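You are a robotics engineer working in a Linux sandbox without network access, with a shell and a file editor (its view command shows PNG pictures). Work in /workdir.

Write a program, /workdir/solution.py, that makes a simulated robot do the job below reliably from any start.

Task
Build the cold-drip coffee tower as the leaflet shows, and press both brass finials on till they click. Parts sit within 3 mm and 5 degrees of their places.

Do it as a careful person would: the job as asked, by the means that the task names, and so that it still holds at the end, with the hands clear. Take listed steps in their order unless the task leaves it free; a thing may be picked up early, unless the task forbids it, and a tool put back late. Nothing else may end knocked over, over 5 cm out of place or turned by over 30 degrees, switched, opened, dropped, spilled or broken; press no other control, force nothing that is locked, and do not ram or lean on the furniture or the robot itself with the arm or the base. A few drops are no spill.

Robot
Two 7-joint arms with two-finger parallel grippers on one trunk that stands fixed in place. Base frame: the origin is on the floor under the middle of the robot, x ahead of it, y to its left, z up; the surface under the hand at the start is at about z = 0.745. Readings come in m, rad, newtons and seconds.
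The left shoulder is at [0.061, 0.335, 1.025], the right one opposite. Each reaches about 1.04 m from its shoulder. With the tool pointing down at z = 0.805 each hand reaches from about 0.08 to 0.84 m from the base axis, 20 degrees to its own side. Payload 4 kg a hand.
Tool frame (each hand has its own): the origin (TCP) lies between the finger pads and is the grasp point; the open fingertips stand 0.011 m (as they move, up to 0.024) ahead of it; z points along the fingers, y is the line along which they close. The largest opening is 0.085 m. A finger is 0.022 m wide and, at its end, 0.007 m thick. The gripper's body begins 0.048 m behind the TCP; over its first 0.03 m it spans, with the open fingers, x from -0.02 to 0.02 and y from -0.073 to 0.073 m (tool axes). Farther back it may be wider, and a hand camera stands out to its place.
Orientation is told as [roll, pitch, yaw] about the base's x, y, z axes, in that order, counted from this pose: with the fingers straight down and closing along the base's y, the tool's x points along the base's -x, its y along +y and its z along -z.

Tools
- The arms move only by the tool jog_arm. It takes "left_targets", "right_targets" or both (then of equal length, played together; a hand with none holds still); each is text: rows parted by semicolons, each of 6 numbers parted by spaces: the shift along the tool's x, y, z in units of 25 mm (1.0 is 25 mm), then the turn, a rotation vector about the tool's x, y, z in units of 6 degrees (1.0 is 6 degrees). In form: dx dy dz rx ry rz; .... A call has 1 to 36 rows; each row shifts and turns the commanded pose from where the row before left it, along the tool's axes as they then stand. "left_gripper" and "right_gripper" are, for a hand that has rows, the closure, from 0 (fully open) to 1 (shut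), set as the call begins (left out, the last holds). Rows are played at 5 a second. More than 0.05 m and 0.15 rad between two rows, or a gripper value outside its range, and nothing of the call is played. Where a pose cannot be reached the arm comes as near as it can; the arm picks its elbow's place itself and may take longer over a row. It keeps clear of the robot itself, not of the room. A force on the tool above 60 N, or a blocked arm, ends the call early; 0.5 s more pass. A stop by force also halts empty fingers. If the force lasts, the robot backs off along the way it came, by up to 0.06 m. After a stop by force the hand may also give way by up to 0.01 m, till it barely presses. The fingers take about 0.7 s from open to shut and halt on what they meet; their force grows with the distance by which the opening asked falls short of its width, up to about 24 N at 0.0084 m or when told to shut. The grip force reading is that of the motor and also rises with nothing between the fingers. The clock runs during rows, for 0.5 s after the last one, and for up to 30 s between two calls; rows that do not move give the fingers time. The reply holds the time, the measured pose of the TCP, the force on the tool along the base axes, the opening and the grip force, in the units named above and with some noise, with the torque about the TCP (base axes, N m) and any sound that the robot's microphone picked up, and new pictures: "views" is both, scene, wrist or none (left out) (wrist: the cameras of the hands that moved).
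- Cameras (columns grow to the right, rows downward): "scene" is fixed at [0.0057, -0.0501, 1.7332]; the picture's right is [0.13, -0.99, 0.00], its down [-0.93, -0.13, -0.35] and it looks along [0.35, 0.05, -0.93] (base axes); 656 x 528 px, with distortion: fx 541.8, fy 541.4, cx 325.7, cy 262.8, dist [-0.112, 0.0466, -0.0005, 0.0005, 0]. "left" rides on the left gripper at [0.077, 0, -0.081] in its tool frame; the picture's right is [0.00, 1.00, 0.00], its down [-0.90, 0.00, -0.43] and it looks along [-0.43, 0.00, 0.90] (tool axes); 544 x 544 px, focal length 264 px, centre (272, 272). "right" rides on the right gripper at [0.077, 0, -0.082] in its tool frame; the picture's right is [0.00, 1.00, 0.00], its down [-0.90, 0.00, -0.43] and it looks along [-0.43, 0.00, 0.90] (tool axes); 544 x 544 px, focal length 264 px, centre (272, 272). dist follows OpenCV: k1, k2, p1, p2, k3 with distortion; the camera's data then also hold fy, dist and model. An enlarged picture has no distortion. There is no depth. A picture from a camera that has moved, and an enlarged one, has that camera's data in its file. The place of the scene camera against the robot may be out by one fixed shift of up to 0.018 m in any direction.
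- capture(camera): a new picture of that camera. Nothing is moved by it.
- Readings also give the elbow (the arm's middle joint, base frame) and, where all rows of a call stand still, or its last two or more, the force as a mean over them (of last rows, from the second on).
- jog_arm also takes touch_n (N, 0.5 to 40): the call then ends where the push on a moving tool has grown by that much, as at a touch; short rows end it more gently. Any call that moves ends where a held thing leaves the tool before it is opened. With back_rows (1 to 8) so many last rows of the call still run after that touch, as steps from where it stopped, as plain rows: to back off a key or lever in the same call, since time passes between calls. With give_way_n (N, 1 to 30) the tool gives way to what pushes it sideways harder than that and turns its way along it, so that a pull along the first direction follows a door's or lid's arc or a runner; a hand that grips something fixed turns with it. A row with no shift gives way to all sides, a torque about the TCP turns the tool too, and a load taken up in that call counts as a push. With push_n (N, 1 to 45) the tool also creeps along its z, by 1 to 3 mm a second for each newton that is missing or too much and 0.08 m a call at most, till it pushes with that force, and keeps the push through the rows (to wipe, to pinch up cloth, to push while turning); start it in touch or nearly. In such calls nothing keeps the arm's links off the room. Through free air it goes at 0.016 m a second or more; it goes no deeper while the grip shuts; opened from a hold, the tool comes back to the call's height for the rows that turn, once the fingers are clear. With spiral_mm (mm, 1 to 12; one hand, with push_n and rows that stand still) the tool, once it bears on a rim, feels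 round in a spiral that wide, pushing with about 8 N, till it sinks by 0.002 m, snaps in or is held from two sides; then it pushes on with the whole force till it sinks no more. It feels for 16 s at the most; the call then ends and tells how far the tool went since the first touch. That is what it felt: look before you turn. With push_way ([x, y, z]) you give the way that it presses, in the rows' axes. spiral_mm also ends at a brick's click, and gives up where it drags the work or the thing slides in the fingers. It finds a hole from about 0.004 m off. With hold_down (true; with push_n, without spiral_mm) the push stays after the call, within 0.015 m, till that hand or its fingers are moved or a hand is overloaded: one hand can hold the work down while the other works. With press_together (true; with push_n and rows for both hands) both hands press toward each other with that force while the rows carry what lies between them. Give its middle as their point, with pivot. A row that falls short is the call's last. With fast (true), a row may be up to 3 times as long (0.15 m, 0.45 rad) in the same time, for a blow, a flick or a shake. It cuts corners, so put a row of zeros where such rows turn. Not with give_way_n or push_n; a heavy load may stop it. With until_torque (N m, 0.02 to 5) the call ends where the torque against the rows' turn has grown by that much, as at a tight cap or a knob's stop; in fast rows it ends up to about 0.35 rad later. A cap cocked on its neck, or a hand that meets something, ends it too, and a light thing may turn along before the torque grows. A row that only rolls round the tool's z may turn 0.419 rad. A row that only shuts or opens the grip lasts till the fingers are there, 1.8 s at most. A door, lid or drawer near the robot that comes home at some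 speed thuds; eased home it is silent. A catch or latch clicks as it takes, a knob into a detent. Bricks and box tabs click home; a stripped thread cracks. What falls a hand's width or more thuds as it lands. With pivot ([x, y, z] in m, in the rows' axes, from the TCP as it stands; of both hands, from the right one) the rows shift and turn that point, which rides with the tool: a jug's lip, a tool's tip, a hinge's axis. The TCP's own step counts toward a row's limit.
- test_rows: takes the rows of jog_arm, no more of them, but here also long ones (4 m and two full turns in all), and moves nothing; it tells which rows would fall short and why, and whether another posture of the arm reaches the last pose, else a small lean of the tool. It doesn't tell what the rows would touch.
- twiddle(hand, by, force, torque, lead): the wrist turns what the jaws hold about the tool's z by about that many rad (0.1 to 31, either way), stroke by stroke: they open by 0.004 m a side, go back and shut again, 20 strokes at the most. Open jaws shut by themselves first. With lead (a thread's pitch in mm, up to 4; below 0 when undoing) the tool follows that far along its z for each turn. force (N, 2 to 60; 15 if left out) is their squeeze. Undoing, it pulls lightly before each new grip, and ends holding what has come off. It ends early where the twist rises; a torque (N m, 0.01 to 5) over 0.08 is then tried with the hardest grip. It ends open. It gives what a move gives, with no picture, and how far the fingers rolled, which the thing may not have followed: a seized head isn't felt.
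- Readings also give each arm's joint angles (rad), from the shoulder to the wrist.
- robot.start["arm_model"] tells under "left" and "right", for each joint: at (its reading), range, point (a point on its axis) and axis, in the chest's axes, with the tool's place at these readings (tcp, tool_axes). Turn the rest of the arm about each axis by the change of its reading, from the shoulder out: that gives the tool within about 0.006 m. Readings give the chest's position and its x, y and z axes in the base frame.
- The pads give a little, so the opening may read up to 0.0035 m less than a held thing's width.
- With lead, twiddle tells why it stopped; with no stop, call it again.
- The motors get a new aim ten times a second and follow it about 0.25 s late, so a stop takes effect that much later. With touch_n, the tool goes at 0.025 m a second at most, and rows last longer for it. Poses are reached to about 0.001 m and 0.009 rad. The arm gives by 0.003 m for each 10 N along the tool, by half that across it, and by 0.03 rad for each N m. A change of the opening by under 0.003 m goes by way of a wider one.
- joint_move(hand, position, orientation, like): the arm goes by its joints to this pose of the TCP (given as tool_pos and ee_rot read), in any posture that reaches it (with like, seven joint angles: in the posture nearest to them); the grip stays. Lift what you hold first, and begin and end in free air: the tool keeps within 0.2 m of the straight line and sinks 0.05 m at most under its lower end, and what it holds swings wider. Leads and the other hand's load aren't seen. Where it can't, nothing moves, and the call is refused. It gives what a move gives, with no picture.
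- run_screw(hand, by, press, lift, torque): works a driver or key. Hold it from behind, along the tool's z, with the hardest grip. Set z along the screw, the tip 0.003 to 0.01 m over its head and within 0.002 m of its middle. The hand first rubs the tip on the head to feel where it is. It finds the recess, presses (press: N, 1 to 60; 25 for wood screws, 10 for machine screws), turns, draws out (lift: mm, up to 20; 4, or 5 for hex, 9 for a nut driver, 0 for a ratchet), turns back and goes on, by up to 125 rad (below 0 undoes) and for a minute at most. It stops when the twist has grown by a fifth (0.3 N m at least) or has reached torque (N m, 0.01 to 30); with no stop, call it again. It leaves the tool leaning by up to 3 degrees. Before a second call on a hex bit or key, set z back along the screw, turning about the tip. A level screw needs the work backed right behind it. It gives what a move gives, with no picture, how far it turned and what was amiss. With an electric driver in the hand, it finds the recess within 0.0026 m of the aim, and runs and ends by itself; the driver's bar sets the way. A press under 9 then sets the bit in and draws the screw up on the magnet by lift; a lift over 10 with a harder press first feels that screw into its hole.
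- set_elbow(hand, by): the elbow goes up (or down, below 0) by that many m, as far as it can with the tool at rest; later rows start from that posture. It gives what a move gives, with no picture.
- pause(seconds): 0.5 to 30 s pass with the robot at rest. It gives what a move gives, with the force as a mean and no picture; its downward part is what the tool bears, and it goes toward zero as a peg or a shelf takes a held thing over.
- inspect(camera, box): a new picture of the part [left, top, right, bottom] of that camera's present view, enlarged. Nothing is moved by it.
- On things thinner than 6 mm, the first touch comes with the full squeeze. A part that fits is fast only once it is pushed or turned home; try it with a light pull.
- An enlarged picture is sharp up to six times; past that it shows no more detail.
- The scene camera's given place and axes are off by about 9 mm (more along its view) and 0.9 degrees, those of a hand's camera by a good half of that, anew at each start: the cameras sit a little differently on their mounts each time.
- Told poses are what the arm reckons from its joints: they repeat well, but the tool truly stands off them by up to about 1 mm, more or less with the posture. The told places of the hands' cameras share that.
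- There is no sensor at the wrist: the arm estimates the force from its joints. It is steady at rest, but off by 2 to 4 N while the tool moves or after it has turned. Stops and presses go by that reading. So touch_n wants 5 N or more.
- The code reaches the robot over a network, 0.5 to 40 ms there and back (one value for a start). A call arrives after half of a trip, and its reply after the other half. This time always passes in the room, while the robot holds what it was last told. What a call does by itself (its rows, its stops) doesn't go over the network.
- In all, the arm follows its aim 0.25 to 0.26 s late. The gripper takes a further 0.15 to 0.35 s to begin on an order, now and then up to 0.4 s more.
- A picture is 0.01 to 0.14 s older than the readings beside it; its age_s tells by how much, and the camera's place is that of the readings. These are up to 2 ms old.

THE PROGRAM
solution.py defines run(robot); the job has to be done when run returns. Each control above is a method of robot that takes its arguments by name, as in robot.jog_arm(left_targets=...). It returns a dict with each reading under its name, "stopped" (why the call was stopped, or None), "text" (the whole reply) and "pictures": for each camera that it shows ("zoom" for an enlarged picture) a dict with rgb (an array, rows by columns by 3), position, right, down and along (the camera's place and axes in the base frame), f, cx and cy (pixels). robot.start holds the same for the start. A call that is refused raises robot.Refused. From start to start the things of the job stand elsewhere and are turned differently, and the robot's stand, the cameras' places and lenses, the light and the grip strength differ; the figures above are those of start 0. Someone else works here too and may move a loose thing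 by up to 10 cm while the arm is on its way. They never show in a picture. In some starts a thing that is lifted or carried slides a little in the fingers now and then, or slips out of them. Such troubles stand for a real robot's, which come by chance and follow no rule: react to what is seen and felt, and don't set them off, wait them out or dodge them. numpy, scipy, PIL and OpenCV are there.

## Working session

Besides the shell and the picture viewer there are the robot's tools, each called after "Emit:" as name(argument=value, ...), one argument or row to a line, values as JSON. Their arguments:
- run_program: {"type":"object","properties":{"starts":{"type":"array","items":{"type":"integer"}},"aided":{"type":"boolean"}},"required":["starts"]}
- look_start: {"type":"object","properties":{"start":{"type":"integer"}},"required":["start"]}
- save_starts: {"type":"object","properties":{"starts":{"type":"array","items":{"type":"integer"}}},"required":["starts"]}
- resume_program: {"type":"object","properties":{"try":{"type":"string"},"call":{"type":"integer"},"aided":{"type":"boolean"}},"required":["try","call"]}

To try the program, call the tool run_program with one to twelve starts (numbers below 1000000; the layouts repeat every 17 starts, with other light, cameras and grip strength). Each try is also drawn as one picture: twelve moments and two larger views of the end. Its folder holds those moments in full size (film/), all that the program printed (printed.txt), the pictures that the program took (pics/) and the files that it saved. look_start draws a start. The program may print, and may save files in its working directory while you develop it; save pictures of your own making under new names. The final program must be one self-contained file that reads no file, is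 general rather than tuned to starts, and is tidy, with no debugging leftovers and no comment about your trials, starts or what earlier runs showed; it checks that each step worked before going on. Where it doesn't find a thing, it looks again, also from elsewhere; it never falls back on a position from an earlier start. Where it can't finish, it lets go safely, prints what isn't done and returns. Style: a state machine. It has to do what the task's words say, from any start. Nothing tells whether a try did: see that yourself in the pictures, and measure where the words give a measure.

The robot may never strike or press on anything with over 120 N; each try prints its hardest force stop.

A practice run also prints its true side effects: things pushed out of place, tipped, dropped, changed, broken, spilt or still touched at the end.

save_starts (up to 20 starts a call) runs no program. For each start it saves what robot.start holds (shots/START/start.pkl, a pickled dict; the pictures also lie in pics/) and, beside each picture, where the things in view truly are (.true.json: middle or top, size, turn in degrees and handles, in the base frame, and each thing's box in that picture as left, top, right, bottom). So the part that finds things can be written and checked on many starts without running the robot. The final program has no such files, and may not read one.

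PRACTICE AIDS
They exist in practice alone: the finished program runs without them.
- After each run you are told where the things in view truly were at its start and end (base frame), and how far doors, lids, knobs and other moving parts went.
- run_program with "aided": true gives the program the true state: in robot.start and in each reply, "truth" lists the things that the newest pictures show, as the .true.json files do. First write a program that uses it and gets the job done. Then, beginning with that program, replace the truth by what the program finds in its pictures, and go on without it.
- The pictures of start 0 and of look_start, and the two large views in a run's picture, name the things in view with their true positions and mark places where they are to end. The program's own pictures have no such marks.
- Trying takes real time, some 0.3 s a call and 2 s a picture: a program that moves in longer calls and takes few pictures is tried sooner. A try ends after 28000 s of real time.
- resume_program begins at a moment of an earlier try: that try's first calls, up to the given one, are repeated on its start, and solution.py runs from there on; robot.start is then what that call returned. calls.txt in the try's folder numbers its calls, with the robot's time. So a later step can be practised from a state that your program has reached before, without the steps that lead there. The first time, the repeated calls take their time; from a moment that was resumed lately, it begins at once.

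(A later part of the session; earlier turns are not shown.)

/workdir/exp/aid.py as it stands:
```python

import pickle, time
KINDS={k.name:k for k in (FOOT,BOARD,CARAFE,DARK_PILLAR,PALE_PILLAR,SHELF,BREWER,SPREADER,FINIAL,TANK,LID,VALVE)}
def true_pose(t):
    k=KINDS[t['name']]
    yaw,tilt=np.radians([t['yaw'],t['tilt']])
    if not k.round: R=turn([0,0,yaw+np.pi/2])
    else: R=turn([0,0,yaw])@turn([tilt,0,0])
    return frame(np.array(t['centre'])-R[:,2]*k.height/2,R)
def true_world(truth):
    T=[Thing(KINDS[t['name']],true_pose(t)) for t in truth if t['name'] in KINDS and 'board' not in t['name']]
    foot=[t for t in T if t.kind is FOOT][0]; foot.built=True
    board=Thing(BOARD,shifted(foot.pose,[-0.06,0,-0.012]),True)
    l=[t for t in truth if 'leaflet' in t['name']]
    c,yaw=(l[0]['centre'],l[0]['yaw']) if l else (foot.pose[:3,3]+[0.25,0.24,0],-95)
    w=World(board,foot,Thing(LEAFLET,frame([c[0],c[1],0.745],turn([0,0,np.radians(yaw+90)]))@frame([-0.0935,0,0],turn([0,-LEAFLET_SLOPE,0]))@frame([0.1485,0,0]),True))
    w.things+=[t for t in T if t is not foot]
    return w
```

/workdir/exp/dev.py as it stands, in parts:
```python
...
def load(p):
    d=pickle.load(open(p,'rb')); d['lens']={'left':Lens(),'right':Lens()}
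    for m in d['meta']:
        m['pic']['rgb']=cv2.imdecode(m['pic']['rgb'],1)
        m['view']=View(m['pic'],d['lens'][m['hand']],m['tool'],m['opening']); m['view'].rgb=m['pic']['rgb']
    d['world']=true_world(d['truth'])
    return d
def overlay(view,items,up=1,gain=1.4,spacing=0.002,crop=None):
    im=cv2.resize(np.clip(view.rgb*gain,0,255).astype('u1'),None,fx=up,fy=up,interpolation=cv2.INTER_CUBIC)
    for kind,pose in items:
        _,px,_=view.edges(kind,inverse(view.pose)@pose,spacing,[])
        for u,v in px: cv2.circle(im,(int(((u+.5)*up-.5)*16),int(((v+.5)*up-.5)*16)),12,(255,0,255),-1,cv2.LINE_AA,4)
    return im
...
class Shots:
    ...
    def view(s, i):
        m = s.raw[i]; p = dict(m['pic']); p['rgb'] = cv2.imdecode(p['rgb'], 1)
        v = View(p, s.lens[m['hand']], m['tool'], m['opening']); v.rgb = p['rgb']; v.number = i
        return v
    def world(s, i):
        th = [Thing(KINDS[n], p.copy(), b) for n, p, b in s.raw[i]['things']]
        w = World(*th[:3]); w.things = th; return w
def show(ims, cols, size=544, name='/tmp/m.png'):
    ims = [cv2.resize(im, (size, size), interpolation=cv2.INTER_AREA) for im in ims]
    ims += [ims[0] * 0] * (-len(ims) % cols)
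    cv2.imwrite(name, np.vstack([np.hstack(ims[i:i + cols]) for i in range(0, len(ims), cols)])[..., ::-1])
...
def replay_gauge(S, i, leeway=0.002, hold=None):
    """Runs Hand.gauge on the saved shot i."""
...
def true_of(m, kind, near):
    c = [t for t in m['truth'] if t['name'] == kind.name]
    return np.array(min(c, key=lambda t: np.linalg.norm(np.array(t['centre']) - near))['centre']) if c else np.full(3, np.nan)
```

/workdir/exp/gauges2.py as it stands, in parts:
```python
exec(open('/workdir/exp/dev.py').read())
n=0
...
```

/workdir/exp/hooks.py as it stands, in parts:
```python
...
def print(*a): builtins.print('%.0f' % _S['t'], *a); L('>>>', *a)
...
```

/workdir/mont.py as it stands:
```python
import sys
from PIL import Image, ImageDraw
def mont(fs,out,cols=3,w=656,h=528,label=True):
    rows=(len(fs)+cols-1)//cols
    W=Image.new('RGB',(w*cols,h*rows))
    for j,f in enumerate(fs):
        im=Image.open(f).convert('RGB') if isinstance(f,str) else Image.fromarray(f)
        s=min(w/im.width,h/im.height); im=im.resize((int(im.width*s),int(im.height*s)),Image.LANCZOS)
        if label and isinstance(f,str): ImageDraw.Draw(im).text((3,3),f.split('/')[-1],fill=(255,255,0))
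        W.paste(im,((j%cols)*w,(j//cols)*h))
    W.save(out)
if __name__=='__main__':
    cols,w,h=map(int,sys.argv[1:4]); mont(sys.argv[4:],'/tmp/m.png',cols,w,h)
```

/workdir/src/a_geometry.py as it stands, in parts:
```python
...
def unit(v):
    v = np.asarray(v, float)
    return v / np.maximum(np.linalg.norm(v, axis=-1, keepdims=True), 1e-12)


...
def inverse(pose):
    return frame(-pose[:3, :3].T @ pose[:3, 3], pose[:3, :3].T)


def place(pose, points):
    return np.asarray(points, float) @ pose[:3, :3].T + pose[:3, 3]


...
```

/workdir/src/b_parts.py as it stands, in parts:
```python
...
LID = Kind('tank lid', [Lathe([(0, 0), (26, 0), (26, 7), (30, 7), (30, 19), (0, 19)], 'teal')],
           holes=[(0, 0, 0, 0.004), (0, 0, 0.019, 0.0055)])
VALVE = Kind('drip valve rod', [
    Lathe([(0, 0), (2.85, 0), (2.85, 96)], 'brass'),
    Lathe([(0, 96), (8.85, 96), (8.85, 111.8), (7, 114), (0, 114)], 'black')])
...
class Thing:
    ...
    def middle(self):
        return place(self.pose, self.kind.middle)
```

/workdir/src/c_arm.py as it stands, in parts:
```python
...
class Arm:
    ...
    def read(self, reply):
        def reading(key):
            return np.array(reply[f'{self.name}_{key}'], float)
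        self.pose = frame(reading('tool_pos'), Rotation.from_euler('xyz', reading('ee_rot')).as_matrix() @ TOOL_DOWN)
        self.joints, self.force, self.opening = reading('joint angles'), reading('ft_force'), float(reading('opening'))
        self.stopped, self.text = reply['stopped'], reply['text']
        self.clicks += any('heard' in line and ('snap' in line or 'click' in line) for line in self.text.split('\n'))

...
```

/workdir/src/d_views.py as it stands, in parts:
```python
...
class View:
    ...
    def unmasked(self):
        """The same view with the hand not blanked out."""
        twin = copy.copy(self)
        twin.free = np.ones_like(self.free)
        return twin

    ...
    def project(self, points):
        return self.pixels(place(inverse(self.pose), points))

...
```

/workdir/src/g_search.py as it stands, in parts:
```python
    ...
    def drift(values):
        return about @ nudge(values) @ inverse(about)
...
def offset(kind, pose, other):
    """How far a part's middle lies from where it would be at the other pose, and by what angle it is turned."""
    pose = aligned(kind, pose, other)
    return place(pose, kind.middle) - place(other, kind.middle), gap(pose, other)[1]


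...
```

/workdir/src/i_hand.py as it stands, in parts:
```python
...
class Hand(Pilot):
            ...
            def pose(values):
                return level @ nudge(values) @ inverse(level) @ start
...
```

Emit:
run_program(
  starts=[25,27,28,81],
  aided=true,
)

```text
start 25: the program ran to its end; ended at 996 s after 551 calls; force stops 0; side effects: none; picture: runs/021_start25/film.png
truly, at the start (base frame, m): carafe middle [0.547, 0.311, 0.795], turned 40.0 degrees; long dark pillar middle [0.54, 0.145, 0.832], turned -90.0 degrees; short pale pillar middle [0.54, -0.235, 0.82], turned -90.0 degrees; tower shelf middle [0.335, 0.05, 0.774], turned -90.0 degrees; long dark pillar middle [0.54, 0.085, 0.832], turned -90.0 degrees; short pale pillar middle [0.54, -0.295, 0.82], turned -90.0 degrees; tower shelf middle [0.335, -0.2, 0.774], turned -90.0 degrees; short brew cylinder middle [0.403, 0.32, 0.77], turned -158.0 degrees; drip spreader middle [0.454, 0.148, 0.77], turned 143.0 degrees; tall water tank middle [0.573, -0.466, 0.804], turned -76.0 degrees; tank lid middle [0.639, -0.148, 0.754], turned -170.0 degrees; drip valve rod middle [0.335, -0.365, 0.816], turned -90.0 degrees; brass finial middle [0.447, -0.414, 0.769], turned -114.0 degrees; brass finial middle [0.613, -0.219, 0.757], turned -123.0 degrees; slate foot middle [0.495, -0.075, 0.775], turned -90.0 degrees; beige parts board middle [0.435, -0.075, 0.8], turned -90.0 degrees
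truly, at the end (base frame, m): carafe middle [0.495, -0.075, 0.827], turned 129.0 degrees; long dark pillar middle [0.495, -0.15, 0.852], turned -105.0 degrees; short pale pillar middle [0.496, -0.15, 0.975], turned -92.0 degrees; tower shelf middle [0.496, -0.074, 0.907], turned -90.0 degrees; long dark pillar middle [0.495, 0.0, 0.852], turned 135.0 degrees; short pale pillar middle [0.495, 0.0, 0.975], turned 180.0 degrees; tower shelf middle [0.496, -0.075, 1.017], turned 90.0 degrees; short brew cylinder middle [0.495, -0.074, 0.925], turned 79.0 degrees; drip spreader middle [0.495, -0.073, 0.968], turned 133.0 degrees; tall water tank middle [0.496, -0.075, 1.057], turned 130.0 degrees; tank lid middle [0.496, -0.075, 1.119], turned 159.0 degrees; drip valve rod middle [0.496, -0.076, 1.09], turned -151.0 degrees; brass finial middle [0.496, -0.15, 1.035], turned 140.0 degrees; brass finial middle [0.495, 0.0, 1.035], turned -148.0 degrees
996 The tower is built and both finials clicked.

start 27: the program ran to its end; ended at 1083 s after 615 calls; force stops 0; side effects: none; picture: runs/021_start27/film.png
truly, at the start (base frame, m): carafe middle [0.53, 0.464, 0.775], turned -176.0 degrees; long dark pillar middle [0.54, 0.245, 0.832], turned -90.0 degrees; short pale pillar middle [0.54, -0.135, 0.82], turned -90.0 degrees; tower shelf middle [0.335, 0.15, 0.774], turned -90.0 degrees; long dark pillar middle [0.54, 0.185, 0.832], turned -90.0 degrees; short pale pillar middle [0.54, -0.195, 0.82], turned -90.0 degrees; tower shelf middle [0.335, -0.1, 0.774], turned -90.0 degrees; short brew cylinder middle [0.454, 0.357, 0.794], turned 17.0 degrees; drip spreader middle [0.41, 0.214, 0.77], turned 162.0 degrees; tall water tank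 middle [0.301, -0.43, 0.775], turned -175.0 degrees; tank lid middle [0.631, -0.229, 0.754], turned 148.0 degrees; drip valve rod middle [0.335, -0.265, 0.816], turned -90.0 degrees; brass finial middle [0.618, -0.009, 0.757], turned 78.0 degrees; brass finial middle [0.392, 0.017, 0.769], turned 131.0 degrees; slate foot middle [0.495, 0.025, 0.775], turned -90.0 degrees; drip tower leaflet middle [0.737, 0.271, 0.878], turned -82.0 degrees
truly, at the end (base frame, m): carafe middle [0.495, 0.025, 0.827], turned 137.0 degrees; long dark pillar middle [0.495, -0.05, 0.852], turned 16.0 degrees; short pale pillar middle [0.495, -0.049, 0.975], turned -104.0 degrees; tower shelf middle [0.495, 0.025, 1.017], turned -90.0 degrees; long dark pillar middle [0.495, 0.1, 0.852], turned 150.0 degrees; short pale pillar middle [0.495, 0.1, 0.975], turned -120.0 degrees; tower shelf middle [0.495, 0.025, 0.907], turned -90.0 degrees; short brew cylinder middle [0.494, 0.025, 0.925], turned -148.0 degrees; drip spreader middle [0.494, 0.024, 0.968], turned 27.0 degrees; tall water tank middle [0.495, 0.025, 1.057], turned 132.0 degrees; tank lid middle [0.494, 0.024, 1.119], turned 58.0 degrees; drip valve rod middle [0.494, 0.024, 1.09], turned 60.0 degrees; brass finial middle [0.495, -0.049, 1.035], turned 48.0 degrees; brass finial middle [0.495, 0.1, 1.035], turned -154.0 degrees; drip tower leaflet middle [0.737, 0.271, 0.878], turned -82.0 degrees
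747 Setback: the tall water tank is no longer where it was
1083 The tower is built and both finials clicked.

start 28: the program ran to its end; ended at 1161 s after 653 calls; force stops 0; side effects: none; picture: runs/021_start28/film.png
truly, at the start (base frame, m): carafe middle [0.417, 0.208, 0.807], turned 167.0 degrees; long dark pillar middle [0.59, 0.145, 0.832], turned -90.0 degrees; short pale pillar middle [0.59, -0.235, 0.82], turned -90.0 degrees; tower shelf middle [0.385, 0.05, 0.774], turned -90.0 degrees; long dark pillar middle [0.59, 0.085, 0.832], turned -90.0 degrees; short pale pillar middle [0.59, -0.295, 0.82], turned -90.0 degrees; tower shelf middle [0.385, -0.2, 0.774], turned -90.0 degrees; short brew cylinder middle [0.553, 0.311, 0.782], turned 156.0 degrees; drip spreader middle [0.683, -0.11, 0.758], turned -165.0 degrees; tall water tank middle [0.396, -0.459, 0.804], turned -53.0 degrees; tank lid middle [0.494, -0.46, 0.754], turned 177.0 degrees; drip valve rod middle [0.385, -0.365, 0.816], turned -90.0 degrees; brass finial middle [0.453, -0.183, 0.769], turned -24.0 degrees; brass finial middle [0.652, -0.291, 0.756], turned -94.0 degrees; slate foot middle [0.545, -0.075, 0.775], turned -90.0 degrees; beige parts board middle [0.485, -0.075, 0.8], turned -90.0 degrees
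truly, at the end (base frame, m): carafe middle [0.546, -0.075, 0.827], turned 46.0 degrees; long dark pillar middle [0.545, -0.15, 0.852], turned -105.0 degrees; short pale pillar middle [0.545, -0.15, 0.975], turned -105.0 degrees; tower shelf middle [0.545, -0.075, 0.907], turned -90.0 degrees; long dark pillar middle [0.545, 0.0, 0.852], turned 165.0 degrees; short pale pillar middle [0.545, 0.0, 0.975], turned -165.0 degrees; tower shelf middle [0.545, -0.074, 1.017], turned -90.0 degrees; short brew cylinder middle [0.544, -0.075, 0.925], turned 156.0 degrees; drip spreader middle [0.545, -0.075, 0.968], turned 150.0 degrees; tall water tank middle [0.545, -0.073, 1.057], turned 126.0 degrees; tank lid middle [0.545, -0.074, 1.119], turned -48.0 degrees; drip valve rod middle [0.544, -0.074, 1.09], turned 47.0 degrees; brass finial middle [0.545, 0.0, 1.035], turned -71.0 degrees; brass finial middle [0.545, -0.15, 1.035], turned -41.0 degrees
665 Setback: the fingers did not close on the brass finial
1161 The tower is built and both finials clicked.

start 81: the program ran to its end; ended at 1147 s after 616 calls; force stops 0; side effects: none; picture: runs/021_start81/film.png
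truly, at the start (base frame, m): carafe middle [0.319, 0.202, 0.807], turned -99.0 degrees; long dark pillar middle [0.49, 0.145, 0.832], turned -90.0 degrees; short pale pillar middle [0.49, -0.235, 0.82], turned -90.0 degrees; tower shelf middle [0.285, 0.05, 0.774], turned -90.0 degrees; long dark pillar middle [0.49, 0.085, 0.832], turned -90.0 degrees; short pale pillar middle [0.49, -0.295, 0.82], turned -90.0 degrees; tower shelf middle [0.285, -0.2, 0.774], turned -90.0 degrees; short brew cylinder middle [0.364, 0.301, 0.782], turned -176.0 degrees; drip spreader middle [0.434, 0.075, 0.77], turned -169.0 degrees; tall water tank middle [0.384, -0.3, 0.816], turned -113.0 degrees; tank lid middle [0.395, -0.439, 0.762], turned 44.0 degrees; drip valve rod middle [0.285, -0.365, 0.816], turned -90.0 degrees; brass finial middle [0.571, -0.147, 0.757], turned -65.0 degrees; brass finial middle [0.552, -0.34, 0.757], turned -98.0 degrees; slate foot middle [0.445, -0.075, 0.775], turned -90.0 degrees; beige parts board middle [0.385, -0.075, 0.8], turned -90.0 degrees
truly, at the end (base frame, m): carafe middle [0.445, -0.075, 0.827], turned -39.0 degrees; long dark pillar middle [0.445, -0.149, 0.852], turned -105.0 degrees; short pale pillar middle [0.445, -0.149, 0.975], turned -119.0 degrees; tower shelf middle [0.445, -0.075, 0.907], turned -90.0 degrees; long dark pillar middle [0.445, 0.0, 0.852], turned 120.0 degrees; short pale pillar middle [0.445, 0.0, 0.975], turned 138.0 degrees; tower shelf middle [0.445, -0.075, 1.017], turned -90.0 degrees; short brew cylinder middle [0.445, -0.075, 0.925], turned 4.0 degrees; drip spreader middle [0.445, -0.075, 0.968], turned -49.0 degrees; tall water tank middle [0.446, -0.076, 1.057], turned -127.0 degrees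; tank lid middle [0.446, -0.076, 1.119], turned -160.0 degrees; drip valve rod middle [0.446, -0.077, 1.09], turned -135.0 degrees; brass finial middle [0.445, -0.149, 1.035], turned -105.0 degrees; brass finial middle [0.445, 0.0, 1.035], turned -7.0 degrees
1147 The tower is built and both finials clicked.
```

```bash
cd /workdir && exp/brief.sh 021 | cut -c1-260
```

```text
== 021_start25
 96 SURVEY call 76
 96 search cpu 41 10 ['carafe', 'short brew cylinder', 'drip spreader', 'brass finial', 'brass finial', 'tall water tank', 'tank lid'] [('carafe', [0.548, 0.312, 0.797], 1), ('short brew cylinder', [0.403, 0.32, 0.772], 88), ('drip spreader', [0.455, 0.148, 0.
 96 PLAN 0 carafe [0.548,0.312,0.796] left (52.5,T) c3.6 -89/52 0/52 #76
 164 gauge #23 slid [-0.5 -0.2 -2.1] 2.9 deg drift [ 2.5 -0. 1.4] to go [ -1.5 0.4 -28.8] err [-2.8 -0.4 1.2] tilt 3/3
 174 PLAN 1 dark pillar [0.541,0.085,0.833] right (52.5,T) c2.9 104/52 -30/52 #109
 228 PLAN 2 dark pillar [0.541,0.147,0.832] right (45.0,T) c3.3 105/45 89/44 #142
 289 PLAN 3 shelf [0.335,0.05,0.774] right (15.0,T) c2.0 90/15 89/14 #171
 314 gauge #41 slid [ 0.8 0.3 -4. ] 0.5 deg drift [-0.5 0.6 0.3] to go [ -1.6 -0.7 -47.5] err [ 0.9 -1.8 1.6] tilt 1/1
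 329 PLAN 4 brew cylinder [0.405,0.321,0.771] left (52.5,T) c3.4 -70/37 0/52 #193
 392 PLAN 5 spreader [0.455,0.146,0.77] left (0.0,T) c5.5 104/0 89/0 #230
 441 PLAN 6 pale pillar [0.541,-0.295,0.82] right (45.0,T) c3.2 75/45 -15/45 #254
 518 PLAN 7 pale pillar [0.541,-0.234,0.82] right (45.0,T) c2.7 90/45 89/44 #288
 566 gauge #65 slid [ 0.8 -0.2 -7.4] 0.1 deg drift [-1. -0.3 -0.1] to go [ 1.6 0.4 -32.5] err [ 0.2 -1. 1.1] tilt 0/0
 578 PLAN 8 shelf [0.335,-0.201,0.774] right (7.5,T) c3.0 -89/7 89/7 #319
 622 gauge #71 slid [ 0.9 0.2 -5.3] 0.3 deg drift [-0.6 -0.1 -0.2] to go [ -0.5 0. -44.9] err [ 0.9 -1.1 1.5] tilt 0/0
 636 PLAN 9 finial [0.615,-0.219,0.757] right (30.0,T) c4.7 135/30 104/29 #354
 693 gauge #77 slid [ 1.2 0.4 -0.1] 2.1 deg drift [-1.5 1.1 1. ] to go [ -0.4 -0.7 -41.5] err [ 1.6 -1.8 2.5] tilt 2/3
 702 down [ 0. -0.7 2.9] F [1. 0.2 2.9] open 21.6
 706 PLAN 10 finial [0.449,-0.415,0.769] right (0.0,T) c4.8 -149/0 105/0 #388
 777 PLAN 11 tank [0.577,-0.466,0.805] right (45.0,T) c4.2 -119/45 89/44 #424
 836 PLAN 12 lid [0.641,-0.148,0.754] right (22.5,T) c6.0 120/22 89/22 #459
 889 PLAN 13 valve rod [0.336,-0.365,0.816] right (45.0,F) c7.1 135/44 74/44 #489
 961 REVIEW call 525
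 996 >>> The tower is built and both finials clicked.
 996 END calls 551 shots 108 cpu 280
== 021_start27
 115 SURVEY call 89
 115 search cpu 36 10 ['carafe', 'short brew cylinder', 'drip spreader', 'brass finial', 'brass finial', 'tall water tank', 'tank lid'] [('carafe', [0.53, 0.467, 0.776], 89), ('short brew cylinder', [0.454, 0.358, 0.795], 0), ('drip spreader', [0.41, 0.215, 0.
 115 PLAN 0 carafe [0.531,0.467,0.775] left (52.5,T) c3.2 -86/37 45/52 #89
 204 PLAN 1 dark pillar [0.541,0.186,0.832] left (45.0,T) c3.1 44/45 -74/45 #125
 233 gauge #29 slid [0.2 1.2 2.8] 0.3 deg drift [ 0.1 -0.6 -0.5] to go [ 0.3 -0.3 -44.3] err [0.5 1.6 2.4] tilt 1/0
 248 PLAN 2 dark pillar [0.541,0.247,0.832] left (52.5,T) c3.4 -90/52 15/52 #150
 292 PLAN 3 shelf [0.335,-0.1,0.774] left (15.0,T) c2.0 -90/15 -89/15 #176
 330 PLAN 4 brew cylinder [0.454,0.359,0.794] left (30.0,T) c2.7 75/30 -89/30 #198
 383 PLAN 5 spreader [0.41,0.214,0.77] left (0.0,T) c5.6 0/0 -134/0 #225
 436 PLAN 6 pale pillar [0.54,-0.195,0.82] right (45.0,T) c3.1 119/45 90/44 #253
 515 PLAN 7 pale pillar [0.54,-0.133,0.82] right (52.5,T) c2.2 104/52 90/52 #285
 555 misfit short pale pillar [67] 0.92 [ 0.5 -1.2 2.8] 0.4 err [ 0.2 -0.2 0.1] tilt 0/0
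 555 PLAN 8 shelf [0.335,0.151,0.774] right (15.0,T) c2.9 90/15 90/14 #307
 598 PLAN 9 finial [0.392,0.017,0.769] right (30.0,T) c4.2 -14/30 60/29 #333
 664 PLAN 10 finial [0.618,-0.009,0.757] right (30.0,T) c4.6 119/30 90/29 #366
 723 PLAN 11 tank [0.3,-0.429,0.775] right (82.5,T) c9.0 147/12 120/82 #399
 747 identify #88 0.03 tilt 90
 747 >>> Setback: the tall water tank is no longer where it was
 747 RECOVER call 415
 757 REVIEW call 420
 775 misfit tall water tank [89, 90, 91, 92] inf [-1.5 1.1 13.4] 2.4 err [204.1 518.8 282.6] tilt 0/90
 817 SURVEY call 477
 817 search cpu 8 12 ['tall water tank'] [('tall water tank', [0.29, -0.493, 0.776], 88)]
 817 PLAN 11 tank [0.29,-0.493,0.775] right (90.0,F) c11.3 88/0 -14/89 #477
 898 PLAN 12 lid [0.631,-0.229,0.754] right (15.0,T) c5.6 135/15 45/14 #517
 947 escape right
 970 PLAN 13 valve rod [0.334,-0.265,0.816] right (45.0,F) c6.7 -75/44 75/44 #550
 1041 misfit drip valve rod [118] inf [ 0.3 1.9 -0.9] 0.3 err [1.1 1.8 0.1] tilt 0/0
 1041 REVIEW call 587
 1083 >>> The tower is built and both finials clicked.
 1083 END calls 615 shots 123 cpu 287
== 021_start28
 110 SURVEY call 83
 110 search cpu 37 10 ['carafe', 'short brew cylinder', 'drip spreader', 'brass finial', 'brass finial', 'tall water tank', 'tank lid'] [('carafe', [0.415, 0.208, 0.81], 0), ('short brew cylinder', [0.551, 0.312, 0.783], 0), ('drip spreader', [0.683, -0.11, 0.
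 110 PLAN 0 carafe [0.415,0.208,0.809] right (52.5,T) c3.7 75/52 -45/52 #83
 200 PLAN 1 dark pillar [0.592,0.084,0.833] left (52.5,T) c2.8 30/52 -75/52 #115
 251 down [ 0.2 0.6 13.6] F [-1.4 0. -1.4] open 23.8
 266 PLAN 2 dark pillar [0.589,0.146,0.833] right (45.0,T) c3.3 105/44 89/44 #156
 321 PLAN 3 shelf [0.383,0.049,0.775] right (15.0,T) c2.0 90/15 89/14 #183
 360 PLAN 4 brew cylinder [0.551,0.312,0.783] left (45.0,T) c2.4 -89/45 -90/45 #205
 410 PLAN 5 spreader [0.684,-0.111,0.759] right (7.5,T) c5.6 120/7 74/7 #234
 473 PLAN 6 pale pillar [0.591,-0.295,0.821] right (45.0,T) c2.8 60/44 -15/45 #267
 540 misfit short pale pillar [63] 0.80 [-0.4 0.7 2.4] 0.1 err [-0.2 -0.2 0.8] tilt 0/0
 540 PLAN 7 pale pillar [0.59,-0.235,0.821] right (52.5,T) c2.2 90/52 74/52 #293
 588 PLAN 8 shelf [0.384,-0.201,0.775] right (15.0,T) c3.1 90/14 89/14 #317
 631 PLAN 9 finial [0.453,-0.184,0.77] right (30.0,T) c5.0 90/30 74/29 #342
 665 >>> Setback: the fingers did not close on the brass finial
 665 RECOVER call 355
 673 REVIEW call 360
 732 SURVEY call 415
 732 weak brass finial [90, 79, 86, 89] 0.02 0.02 0.94
 732 search cpu 9 12 ['brass finial'] [('brass finial', [0.42, -0.123, 0.77], 1)]
 732 PLAN 9 finial [0.42,-0.122,0.77] left (30.0,T) c4.3 -59/30 -105/30 #415
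 795 down [0.6 0.1 3. ] F [-2.7 -1.7 0.6] open 21.6
 800 PLAN 10 finial [0.654,-0.291,0.757] right (75.0,T) c8.6 176/15 59/74 #443
 862 PLAN 11 tank [0.397,-0.461,0.805] right (30.0,T) c4.7 -104/30 74/29 #480
 927 misfit tall water tank [108] inf [-1.9 0.1 0.7] 2.7 err [-0.2 -2.2 1.3] tilt 0/0
 927 REVIEW call 513
 952 PLAN 12 lid [0.496,-0.461,0.755] right (15.0,T) c5.6 -89/15 44/14 #535
 1011 PLAN 13 valve rod [0.385,-0.366,0.817] right (45.0,F) c7.4 -74/45 59/44 #565
 1075 down [-0.4 0.1 95.7] F [0.5 1. 1.5] open 17.6
 1084 down [ 0.1 -0.5 96.2] F [-1.7 1.1 1.9] open 17.6
 1092 down [ 0.9 1.3 96.5] F [-0.5 0.2 0.1] open 17.6
 1101 down [-1.1 -1.9 96.8] F [-1. -1.3 0.5] open 17.6
 1120 down [-2.3 1.6 1.1] F [2.6 1. 0.1] open 17.6
 1124 REVIEW call 625
 1153 misfit drip spreader [133, 134, 135, 136] 0.73 [ 0.4 -0.7 0.4] 3.1 err [-0.2 -0.2 0.8] tilt 0/0
 1161 >>> The tower is built and both finials clicked.
 1161 END calls 653 shots 137 cpu 309
== 021_start81
 104 SURVEY call 83
 104 search cpu 37 10 ['carafe', 'short brew cylinder', 'drip spreader', 'brass finial', 'brass finial', 'tall water tank', 'tank lid'] [('carafe', [0.319, 0.202, 0.809], 0), ('short brew cylinder', [0.364, 0.302, 0.782], 0), ('drip spreader', [0.435, 0.075, 0
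 104 PLAN 0 carafe [0.319,0.202,0.808] right (45.0,T) c4.7 75/45 135/44 #83
 169 PLAN 1 dark pillar [0.493,0.084,0.832] right (52.5,T) c3.0 104/52 -44/52 #107
 214 PLAN 2 dark pillar [0.491,0.147,0.832] right (37.5,T) c3.6 105/37 90/37 #133
 229 escape right
 275 PLAN 3 shelf [0.285,0.05,0.774] right (15.0,T) c2.1 90/15 90/14 #159
 315 PLAN 4 brew cylinder [0.364,0.303,0.782] left (15.0,T) c3.7 105/14 -74/15 #184
 371 PLAN 5 spreader [0.436,0.075,0.77] right (22.5,T) c7.0 -14/22 105/22 #216
 439 PLAN 6 pale pillar [0.491,-0.296,0.82] right (45.0,T) c3.7 105/44 -29/45 #246
 475 weak brass finial [56] 0.44 0.71 0.77
 520 gauge #59 slid [ 0. 0.4 -18.2] 0.4 deg drift [ 0.7 -0.7 -0.1] to go [ -0.7 0.4 -22.2] err [-0.1 0.8 1.6] tilt 0/0
 535 PLAN 7 pale pillar [0.492,-0.235,0.82] right (52.5,T) c3.0 120/52 90/52 #288
 566 weak brass finial [63] 0.36 0.77 0.77
 596 PLAN 8 shelf [0.285,-0.201,0.774] left (15.0,T) c3.6 -89/15 -89/15 #317
 645 PLAN 9 finial [0.573,-0.146,0.757] right (30.0,T) c4.4 119/30 105/29 #348
 672 confirm False [-1. -1.7 0. ] err [ 0.9 -1.1 0.4] tilt 180/180
 672 PLAN 9 finial [0.556,-0.341,0.757] right (22.5,T) c5.0 15/22 105/22 #360
 727 PLAN 10 finial [0.572,-0.147,0.757] right (135.0,T) c10.5 117/44 -120/45 bearers 0 #387
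 800 gauge #86 slid [-0.7 -2.7 -0.2] 2.3 deg drift [-0. 0. 0.] to go [ 2. 3.9 -30.7] err [ 1.3 0.6 -2.2] tilt 92/94
 810 PLAN 10 finial [0.606,-0.535,0.756] right (90.0,F) c10.4 60/0 90/89 #420
 820 confirm False [ 4.3 -3. -0. ] err [ 2.5 -2. -0.1] tilt 90/88
 820 PLAN 10 finial [0.61,-0.538,0.756] right (90.0,F) c10.4 60/0 90/89 #426
 853 escape right
 867 gauge #93 slid [ 0.3 -1.4 -1.3] 3.2 deg drift [-0. -1. -2.1] to go [ -0.9 2.4 -38.5] err [-0.1 -2. 0.3] tilt 3/1
 884 misfit brass finial [95] inf [0. 0. 0.] 0.0 err [ 1. -1.3 -0.2] tilt 0/0
 884 REVIEW call 458
 913 PLAN 11 tank [0.385,-0.302,0.816] right (22.5,T) c4.9 104/22 90/22 #483
 963 misfit tall water tank [105] 0.75 [-0.5 1.7 1.6] 3.0 err [-0.1 -0.3 0.8] tilt 0/0
 963 PLAN 12 lid [0.396,-0.442,0.758] right (7.5,T) c5.6 90/14 60/7 #508
 977 confirm False [0.3 1.9 3.9] err [ 1.7 -1. -0.6] tilt 20/19
 977 PLAN 12 lid [0.397,-0.44,0.761] right (7.5,T) c5.6 90/12 60/7 #515
 1020 swing piece [ 1.8 0.2 2.1 1.8 -0.2 1.1 0.3]
 1022 swing piece [ 1.5 0.1 1.7 1.8 -0.2 1.1 0.2]
 1024 swing piece [ 1.1 0. 1.3 1.8 -0.1 1.1 0.2]
 1025 swing piece [ 0.7 -0. 0.8 1.8 -0.1 1.1 0.1]
 1027 swing piece [ 0.4 -0.1 0.4 1.8 -0. 1.1 0.1]
 1044 PLAN 13 valve rod [0.285,-0.365,0.816] right (45.0,F) c6.7 135/45 90/44 #553
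 1113 REVIEW call 588
 1147 >>> The tower is built and both finials clicked.
 1147 END calls 615 shots 124 cpu 380
```

```bash
cd /workdir && sed -n '/PLAN 12/,/REVIEW/p' runs/021_start28/log.txt | cut -c1-170; sed -n '/PLAN 9/,/RECOVER/p' runs/021_start28/log.txt | head -8| cut -c1-170; cat > /tmp/a.py <<'E'
exec(open('/workdir/exp/dev.py').read())
S=Shots('021_start28'); ims=[]
idx=[i for i,m in enumerate(S.raw) if m['state']=='seat' and S.world(i).things[m['load']].kind is VALVE]
for i in idx[:2]:
    r,h,v,b=replay_gauge(S,i,0.0005); print([x.kind.name for x in b]); m=S.raw[i]
    print([(x['name'],x['centre']) for x in m['truth'] if 'tank' in x['name'] or 'rod' in x['name']],h.load.middle(), b[-1].middle())
    vv=v.unmasked()
    ims.append(overlay(vv,[(VALVE,v.drift@h.load.pose)]+[(x.kind,x.pose) for x in b],up=2,spacing=0.002))
show(ims,2,size=900)
E
python3 /tmp/a.py
```

```text
  952 PLAN 12 tank lid [0.496, -0.461, 0.755] right (15.0, True) cost 5.6 -89/15 44/14 bearers 1 cpu 5 call 535
  972   identify #114 0.54 tilt 3
  972   confirm True [ 0.1 -0.6  0. ] err [ 1.6 -1.6  1.1] tilt 0/0
  978   identify #115 0.55 tilt 1
  978   confirm True [ 0.1 -0.6  0. ] err [ 1.6 -1.5  1.1] tilt 0/0
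 1000   gauge #116 slid [1.3 0.5 0.4] 0.0 deg drift [-0.8 -1.4  0.4] to go [  0.2   0.4 -32.6] err [ 0.4 -1.3  1.5] tilt 0/0
 1002   gauge #117 slid [ 0.5 -0.3  0. ] 0.0 deg drift [-0.6 -0.9  0.4] to go [ -0.4  -0.2 -11.2] err [-0.2 -1.1  1.1] tilt 0/0
 1008   down [-0.4 -0.4  0.8] F [ 1.  -0.1  1.1] open 60.1 
 1011   misfit tank lid [118] 0.30 [0.  0.2 0.9] 0.5 err [-0.2 -2.2  1.3] tilt 0/0
 1011 PLAN 13 drip valve rod [0.385, -0.366, 0.817] right (45.0, False) cost 7.4 -74/45 59/44 bearers 2 cpu 10 call 565
 1030   identify #120 0.49 tilt 0
 1030   confirm True [0.7 0.5 0. ] err [ 0.6 -0.8  0.6] tilt 0/0
 1044   identify #121 0.49 tilt 0
 1044   confirm True [0.7 0.5 0.1] err [ 0.6 -0.8  0.6] tilt 0/0
 1069   gauge #122 slid [1.9 2.3 0.7] 1.3 deg drift [-0.7 -2.3 -0.3] to go [   1.     1.3 -122.4] err [3.8 6.8 1.7] tilt 1/1
 1072   gauge #123 slid [-0.1 -0.1  0.2] 0.1 deg drift [-0.7 -2.3 -0.7] to go [   0.7    0.1 -100.3] err [3.7 7.  1.9] tilt 1/2
 1075   down [-0.4  0.1 95.7] F [0.5 1.  1.5] open 17.6 
 1078   gauge #124 slid [-0.7 -1.   0.3] 0.4 deg drift [-0.7 -2.4 -0.2] to go [   0.5    0.2 -121.4] err [3.5 6.6 1.4] tilt 1/2
 1080   gauge #125 slid [ 0.4 -0.4 -0.1] 0.0 deg drift [-0.9 -2.4 -0.5] to go [ -0.2   0.2 -99.7] err [3.5 6.2 2. ] tilt 0/1
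 1084   down [ 0.1 -0.5 96.2] F [-1.7  1.1  1.9] open 17.6 
 1086   gauge #126 slid [0.3 0.7 0.5] 0.1 deg drift [-0.9 -2.3 -0.5] to go [  -0.1   -1.  -121.4] err [3.4 6.3 1.8] tilt 0/1
 1089   gauge #127 slid [-0.5 -0.1 -0.1] 0.1 deg drift [-0.7 -2.4 -0.5] to go [  1.   -0.5 -99.5] err [3.6 6.3 1.8] tilt 1/1
 1092   down [ 0.9  1.3 96.5] F [-0.5  0.2  0.1] open 17.6 
 1095   gauge #128 slid [-0.4 -1.1  0.3] 0.1 deg drift [-0.8 -2.3 -0.3] to go [  -0.8   -0.1 -120.9] err [3.2 5.1 2. ] tilt 1/1
 1097   gauge #129 slid [-0.3 -0.1  0.2] 0.1 deg drift [-0.6 -2.3 -0.7] to go [ -0.3  -0.1 -99.4] err [2.7 5.1 1.9] tilt 1/1
 1101   down [-1.1 -1.9 96.8] F [-1.  -1.3  0.5] open 17.6 
 1103   gauge #130 slid [-1.1 -2.3 -0.1] 1.4 deg drift [-0.8 -2.1 -0.3] to go [   1.2    2.9 -121.5] err [2.2 2.6 2.4] tilt 2/1
 1106   gauge #131 slid [-0.1 -0.   0.4] 0.1 deg drift [-0.7 -2.5 -0.6] to go [  -0.2    0.5 -100.4] err [1.  2.9 2.8] tilt 1/0
 1120   down [-2.3  1.6  1.1] F [2.6 1.  0.1] open 17.6 
 1124   misfit drip valve rod [132] 0.59 [ 0.3  2.3 -0.9] 0.2 err [ 0.8 -1.2  0.8] tilt 0/0
 1124 REVIEW call 625
  631 PLAN 9 brass finial [0.453, -0.184, 0.77] right (30.0, True) cost 5.0 90/30 74/29 bearers 2 cpu 9 call 342
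  646   identify #77 0.56 tilt 0
  646   confirm True [-0.6 -0.3  0. ] err [-0.5 -1.3  1.1] tilt 0/0
  653   identify #78 0.57 tilt 1
  653   confirm True [-0.6 -0.3  0. ] err [-0.5 -1.3  1.1] tilt 0/0
  665 >>> Setback: the fingers did not close on the brass finial
  665 RECOVER call 355
  732 PLAN 9 brass finial [0.42, -0.122, 0.77] left (30.0, True) cost 4.3 -59/30 -105/30 bearers 2 cpu 8 call 415
['tall water tank', 'tank lid']
[('tall water tank', [0.545, -0.073, 1.057]), ('tank lid', [0.545, -0.073, 1.119]), ('drip valve rod', [0.542, -0.08, 1.212])] [ 0.54 -0.08  1.21] [ 0.54 -0.08  1.12]
['tall water tank', 'tank lid']
[('tall water tank', [0.545, -0.073, 1.057]), ('tank lid', [0.545, -0.073, 1.119]), ('drip valve rod', [0.541, -0.08, 1.19])] [ 0.54 -0.07  1.19] [ 0.54 -0.08  1.12]
```

View /tmp/m.png

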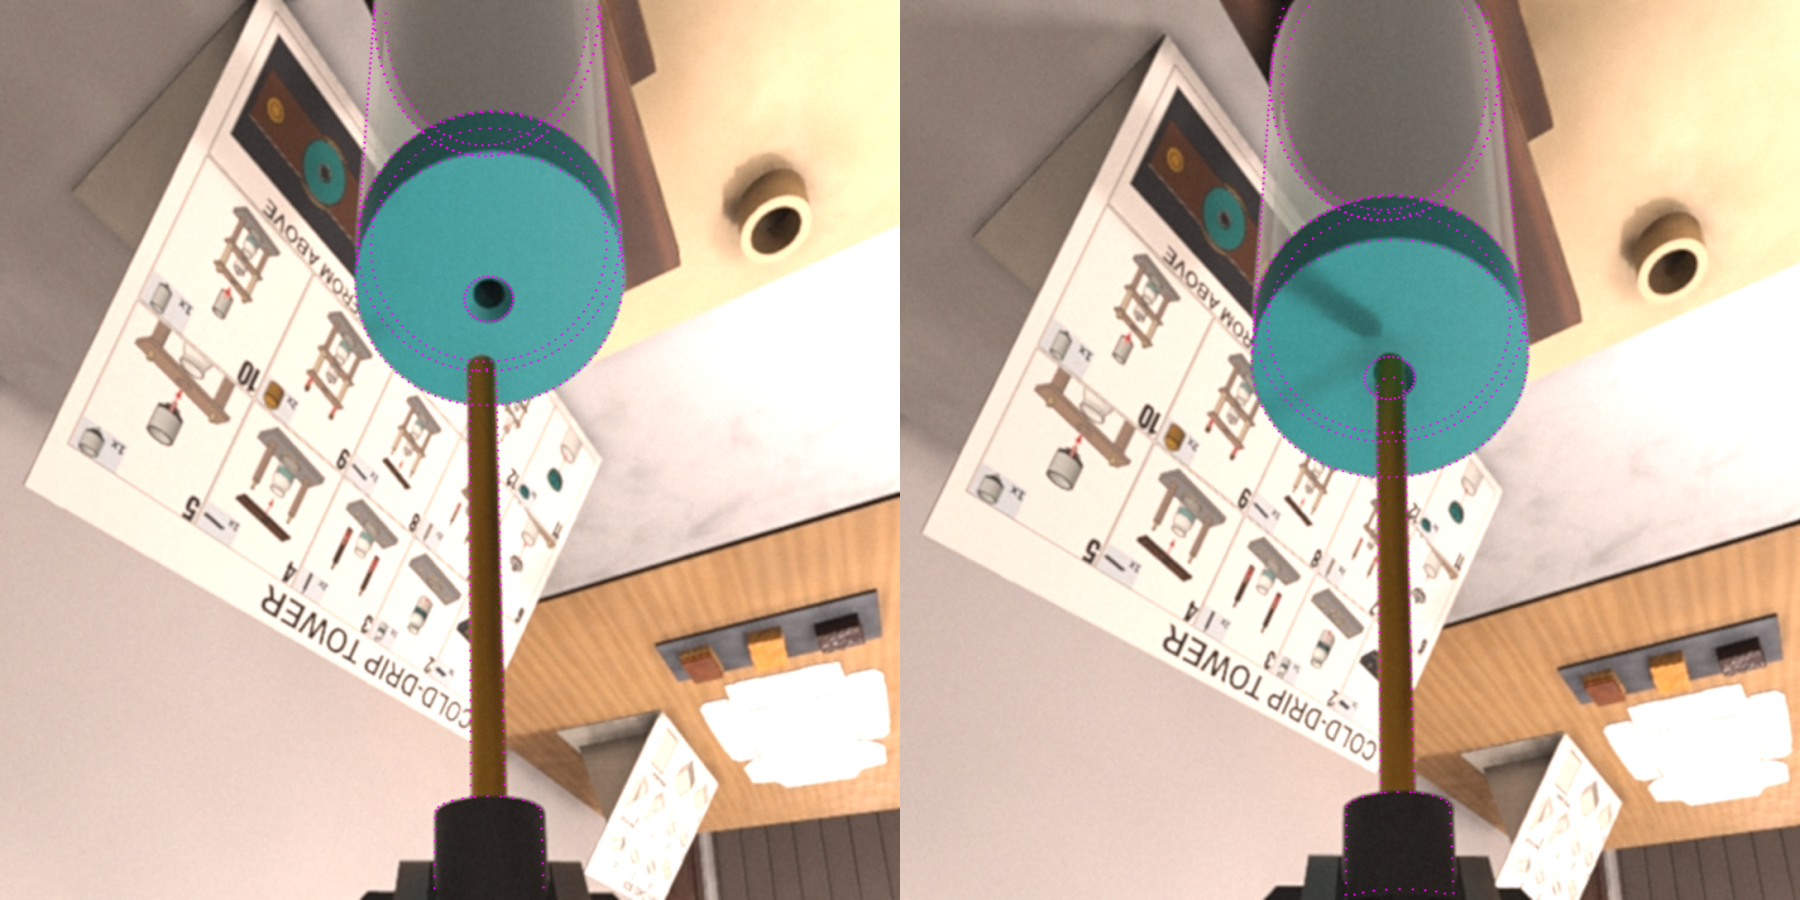

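```bash
cd /workdir && cat > /tmp/a.py <<'E'
exec(open('/workdir/exp/dev.py').read())
ims=[]
for run in ('021_start28','021_start25','021_start27','021_start81','020_start22','020_start20','020_start19','017_start24'):
    S=Shots(run)
    i=[i for i,m in enumerate(S.raw) if m['state']=='seat' and S.world(i).things[m['load']].kind is VALVE][0]
    r,h,v,b=replay_gauge(S,i,0.002); m=S.raw[i]
    vv=v.unmasked(); p=v.drift@h.load.pose; c=vv.project(p[:3,3]).astype(int); s,ang=offset(VALVE,h.load.pose,m['tool']@m['hold'])
    lid=[x for x in b if x.kind is LID][0]
    hd=unit(m['tool'][:3,2]*(1,1,0))
    print(run,'ahead err rel lid %.1f'%(1000*hd@((place(p,VALVE.middle)-lid.middle())-(true_of(m,VALVE,p[:3,3])-true_of(m,LID,p[:3,3])))),'moved %.1f'%(1000*hd@s),'up %.1f'%(1000*s[2]),'swing %.1f'%np.degrees(ang),'px/mm',round(v.f/np.linalg.norm(p[:3,3]-v.pose[:3,3])/1000,1))
    im=overlay(vv,[(VALVE,p)],up=8,spacing=0.001); ims.append(im[(c[1]-20)*8:(c[1]+30)*8,(c[0]-25)*8:(c[0]+25)*8])
show(ims,4,size=400)
E
python3 /tmp/a.py
```

```text
021_start28 ahead err rel lid 6.6 moved 2.9 up 0.7 swing 1.3 px/mm 2.5
021_start25 ahead err rel lid 3.6 moved -0.6 up -0.1 swing 0.4 px/mm 2.6
021_start27 ahead err rel lid 2.7 moved 1.4 up 0.5 swing 0.5 px/mm 2.6
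021_start81 ahead err rel lid 2.7 moved 0.4 up 0.4 swing 1.2 px/mm 2.6
020_start22 ahead err rel lid 2.3 moved -1.6 up 0.2 swing 0.9 px/mm 2.6
020_start20 ahead err rel lid 3.2 moved -0.8 up -0.1 swing 0.9 px/mm 2.4
020_start19 ahead err rel lid 2.7 moved 1.6 up 0.1 swing 1.3 px/mm 2.6
017_start24 ahead err rel lid 2.4 moved 1.2 up 0.3 swing 0.9 px/mm 2.6
```

View /tmp/m.png

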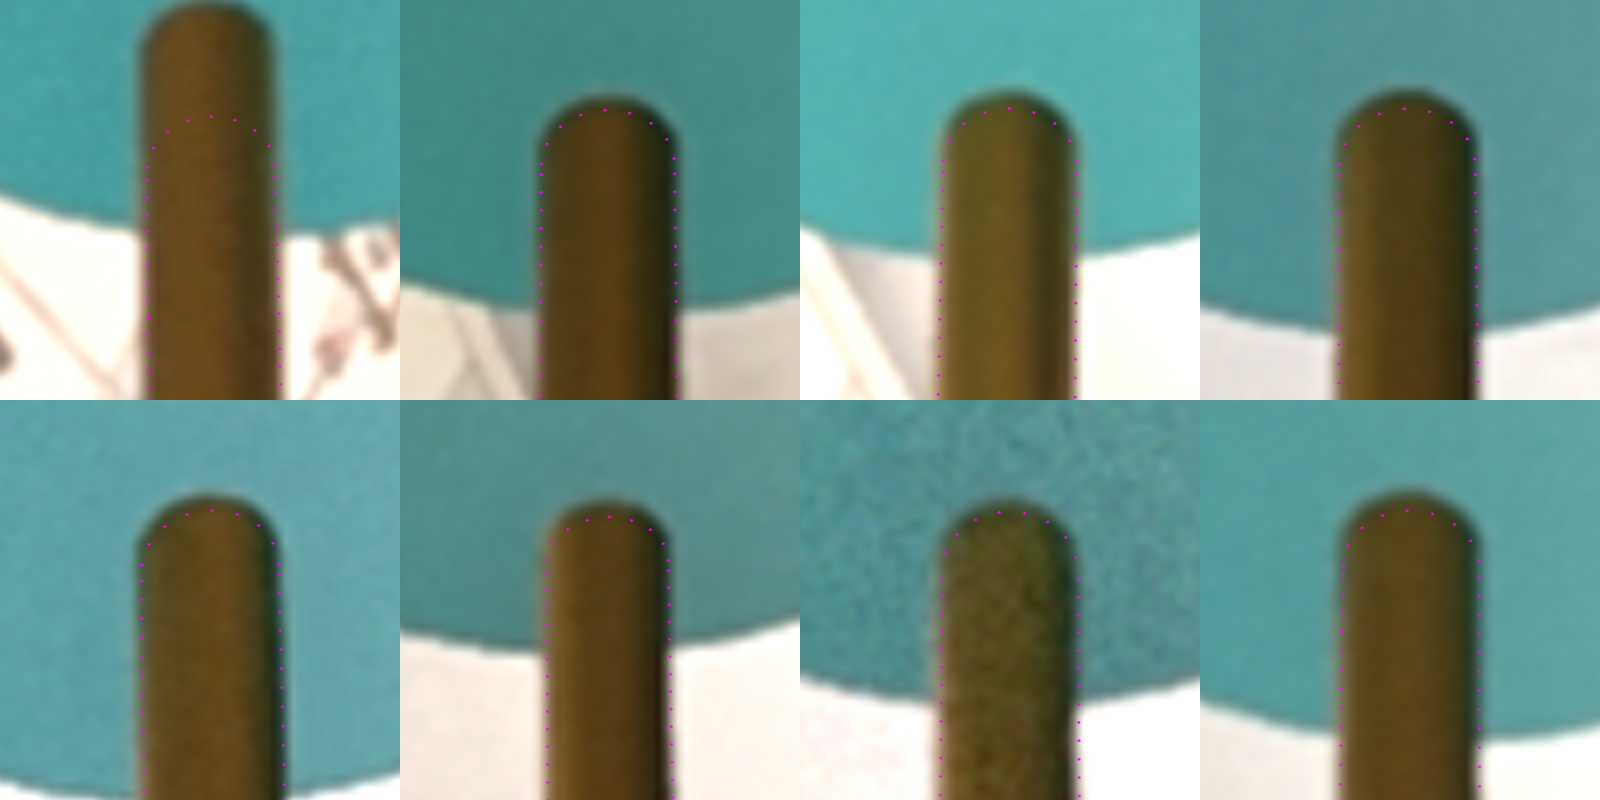

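```bash
cd /workdir && cat > /tmp/a.py <<'E'
exec(open('/workdir/exp/dev.py').read())
ims=[]
for run in ('021_start28','021_start25','021_start27','021_start81','020_start22','020_start20','020_start19','017_start24'):
    S=Shots(run)
    idx=[i for i,m in enumerate(S.raw) if m['state']=='seat' and S.world(i).things[m['load']].kind is VALVE][:2]
    for i in idx:
        m=S.raw[i]; hd=unit(m['tool'][:3,2]*(1,1,0)); t=[x for x in m['truth'] if 'rod' in x['name']][0]
        if run=='021_start28' and i==idx[0]: print(t)
        p0=m['tool']@m['hold']; r,h,v,b=replay_gauge(S,i,0.002 if i==idx[0] else 0.0005); lid=[x for x in b if x.kind is LID][0]
        lidseen=place(inverse(v.drift),lid.middle())
        print(run,i,'rod prior err %.1f fit err %.1f z %.1f'%(1000*hd@(place(p0,VALVE.middle)-t['centre']),1000*hd@(h.load.middle()-t['centre']),1000*(h.load.middle()-t['centre'])[2]),'lid seen err %.1f z %.1f'%(1000*hd@(lidseen-true_of(m,LID,lidseen)),1000*(lidseen-true_of(m,LID,lidseen))[2]),'tilt fit %.1f true'%np.degrees(hd@h.load.pose[:3,2]),t['tilt'])
    i=idx[0]-1; v=S.view(i).unmasked(); W=S.world(i); t=W.things[S.raw[i]['target']]; ims.append(overlay(v,[],up=2))
show(ims,4,size=450)
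E
python3 /tmp/a.py
```

```text
{'name': 'drip valve rod', 'centre': [0.542, -0.08, 1.212], 'size': [0.018, 0.018, 0.114], 'yaw': 47.0, 'tilt': 1, 'foot_top_z': [1.155, 1.27]}
021_start28 122 rod prior err 4.9 fit err 7.8 z 1.7 lid seen err 0.5 z 1.6 tilt fit -0.9 true 1
021_start28 123 rod prior err 8.1 fit err 7.9 z 1.9 lid seen err 0.6 z 2.0 tilt fit 0.5 true 2
021_start25 101 rod prior err 5.6 fit err 5.0 z 0.4 lid seen err 0.6 z 1.7 tilt fit 0.7 true 0
021_start25 102 rod prior err 5.4 fit err 5.2 z 0.4 lid seen err 0.8 z 2.1 tilt fit 0.8 true 0
021_start27 116 rod prior err 2.4 fit err 3.8 z 0.4 lid seen err 0.8 z -0.2 tilt fit 0.4 true 0
021_start27 117 rod prior err 3.4 fit err 3.1 z -0.3 lid seen err 0.9 z 0.1 tilt fit 0.3 true 0
021_start81 117 rod prior err 4.1 fit err 4.5 z 0.9 lid seen err 0.9 z 0.9 tilt fit 1.2 true 0
021_start81 118 rod prior err 4.7 fit err 4.4 z 1.5 lid seen err 1.0 z 1.1 tilt fit 0.6 true 1
020_start22 116 rod prior err 5.4 fit err 3.9 z 0.7 lid seen err 1.1 z 0.8 tilt fit 1.3 true 0
020_start22 117 rod prior err 4.1 fit err 3.7 z 0.1 lid seen err 0.9 z 0.9 tilt fit 0.6 true 1
020_start20 103 rod prior err 4.2 fit err 3.4 z 0.3 lid seen err -0.1 z 0.1 tilt fit 1.1 true 0
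020_start20 104 rod prior err 3.9 fit err 3.7 z 0.6 lid seen err 0.0 z 0.3 tilt fit 0.2 true 1
020_start19 156 rod prior err 1.5 fit err 3.2 z 0.8 lid seen err 0.0 z 0.7 tilt fit -0.9 true 2
020_start19 157 rod prior err 3.7 fit err 3.4 z 0.2 lid seen err 0.3 z 0.7 tilt fit 0.5 true 1
017_start24 101 rod prior err 3.1 fit err 4.2 z 1.6 lid seen err 1.0 z 1.3 tilt fit 1.2 true 1
017_start24 102 rod prior err 4.4 fit err 4.4 z 1.4 lid seen err 0.9 z 1.4 tilt fit 0.8 true 0
```

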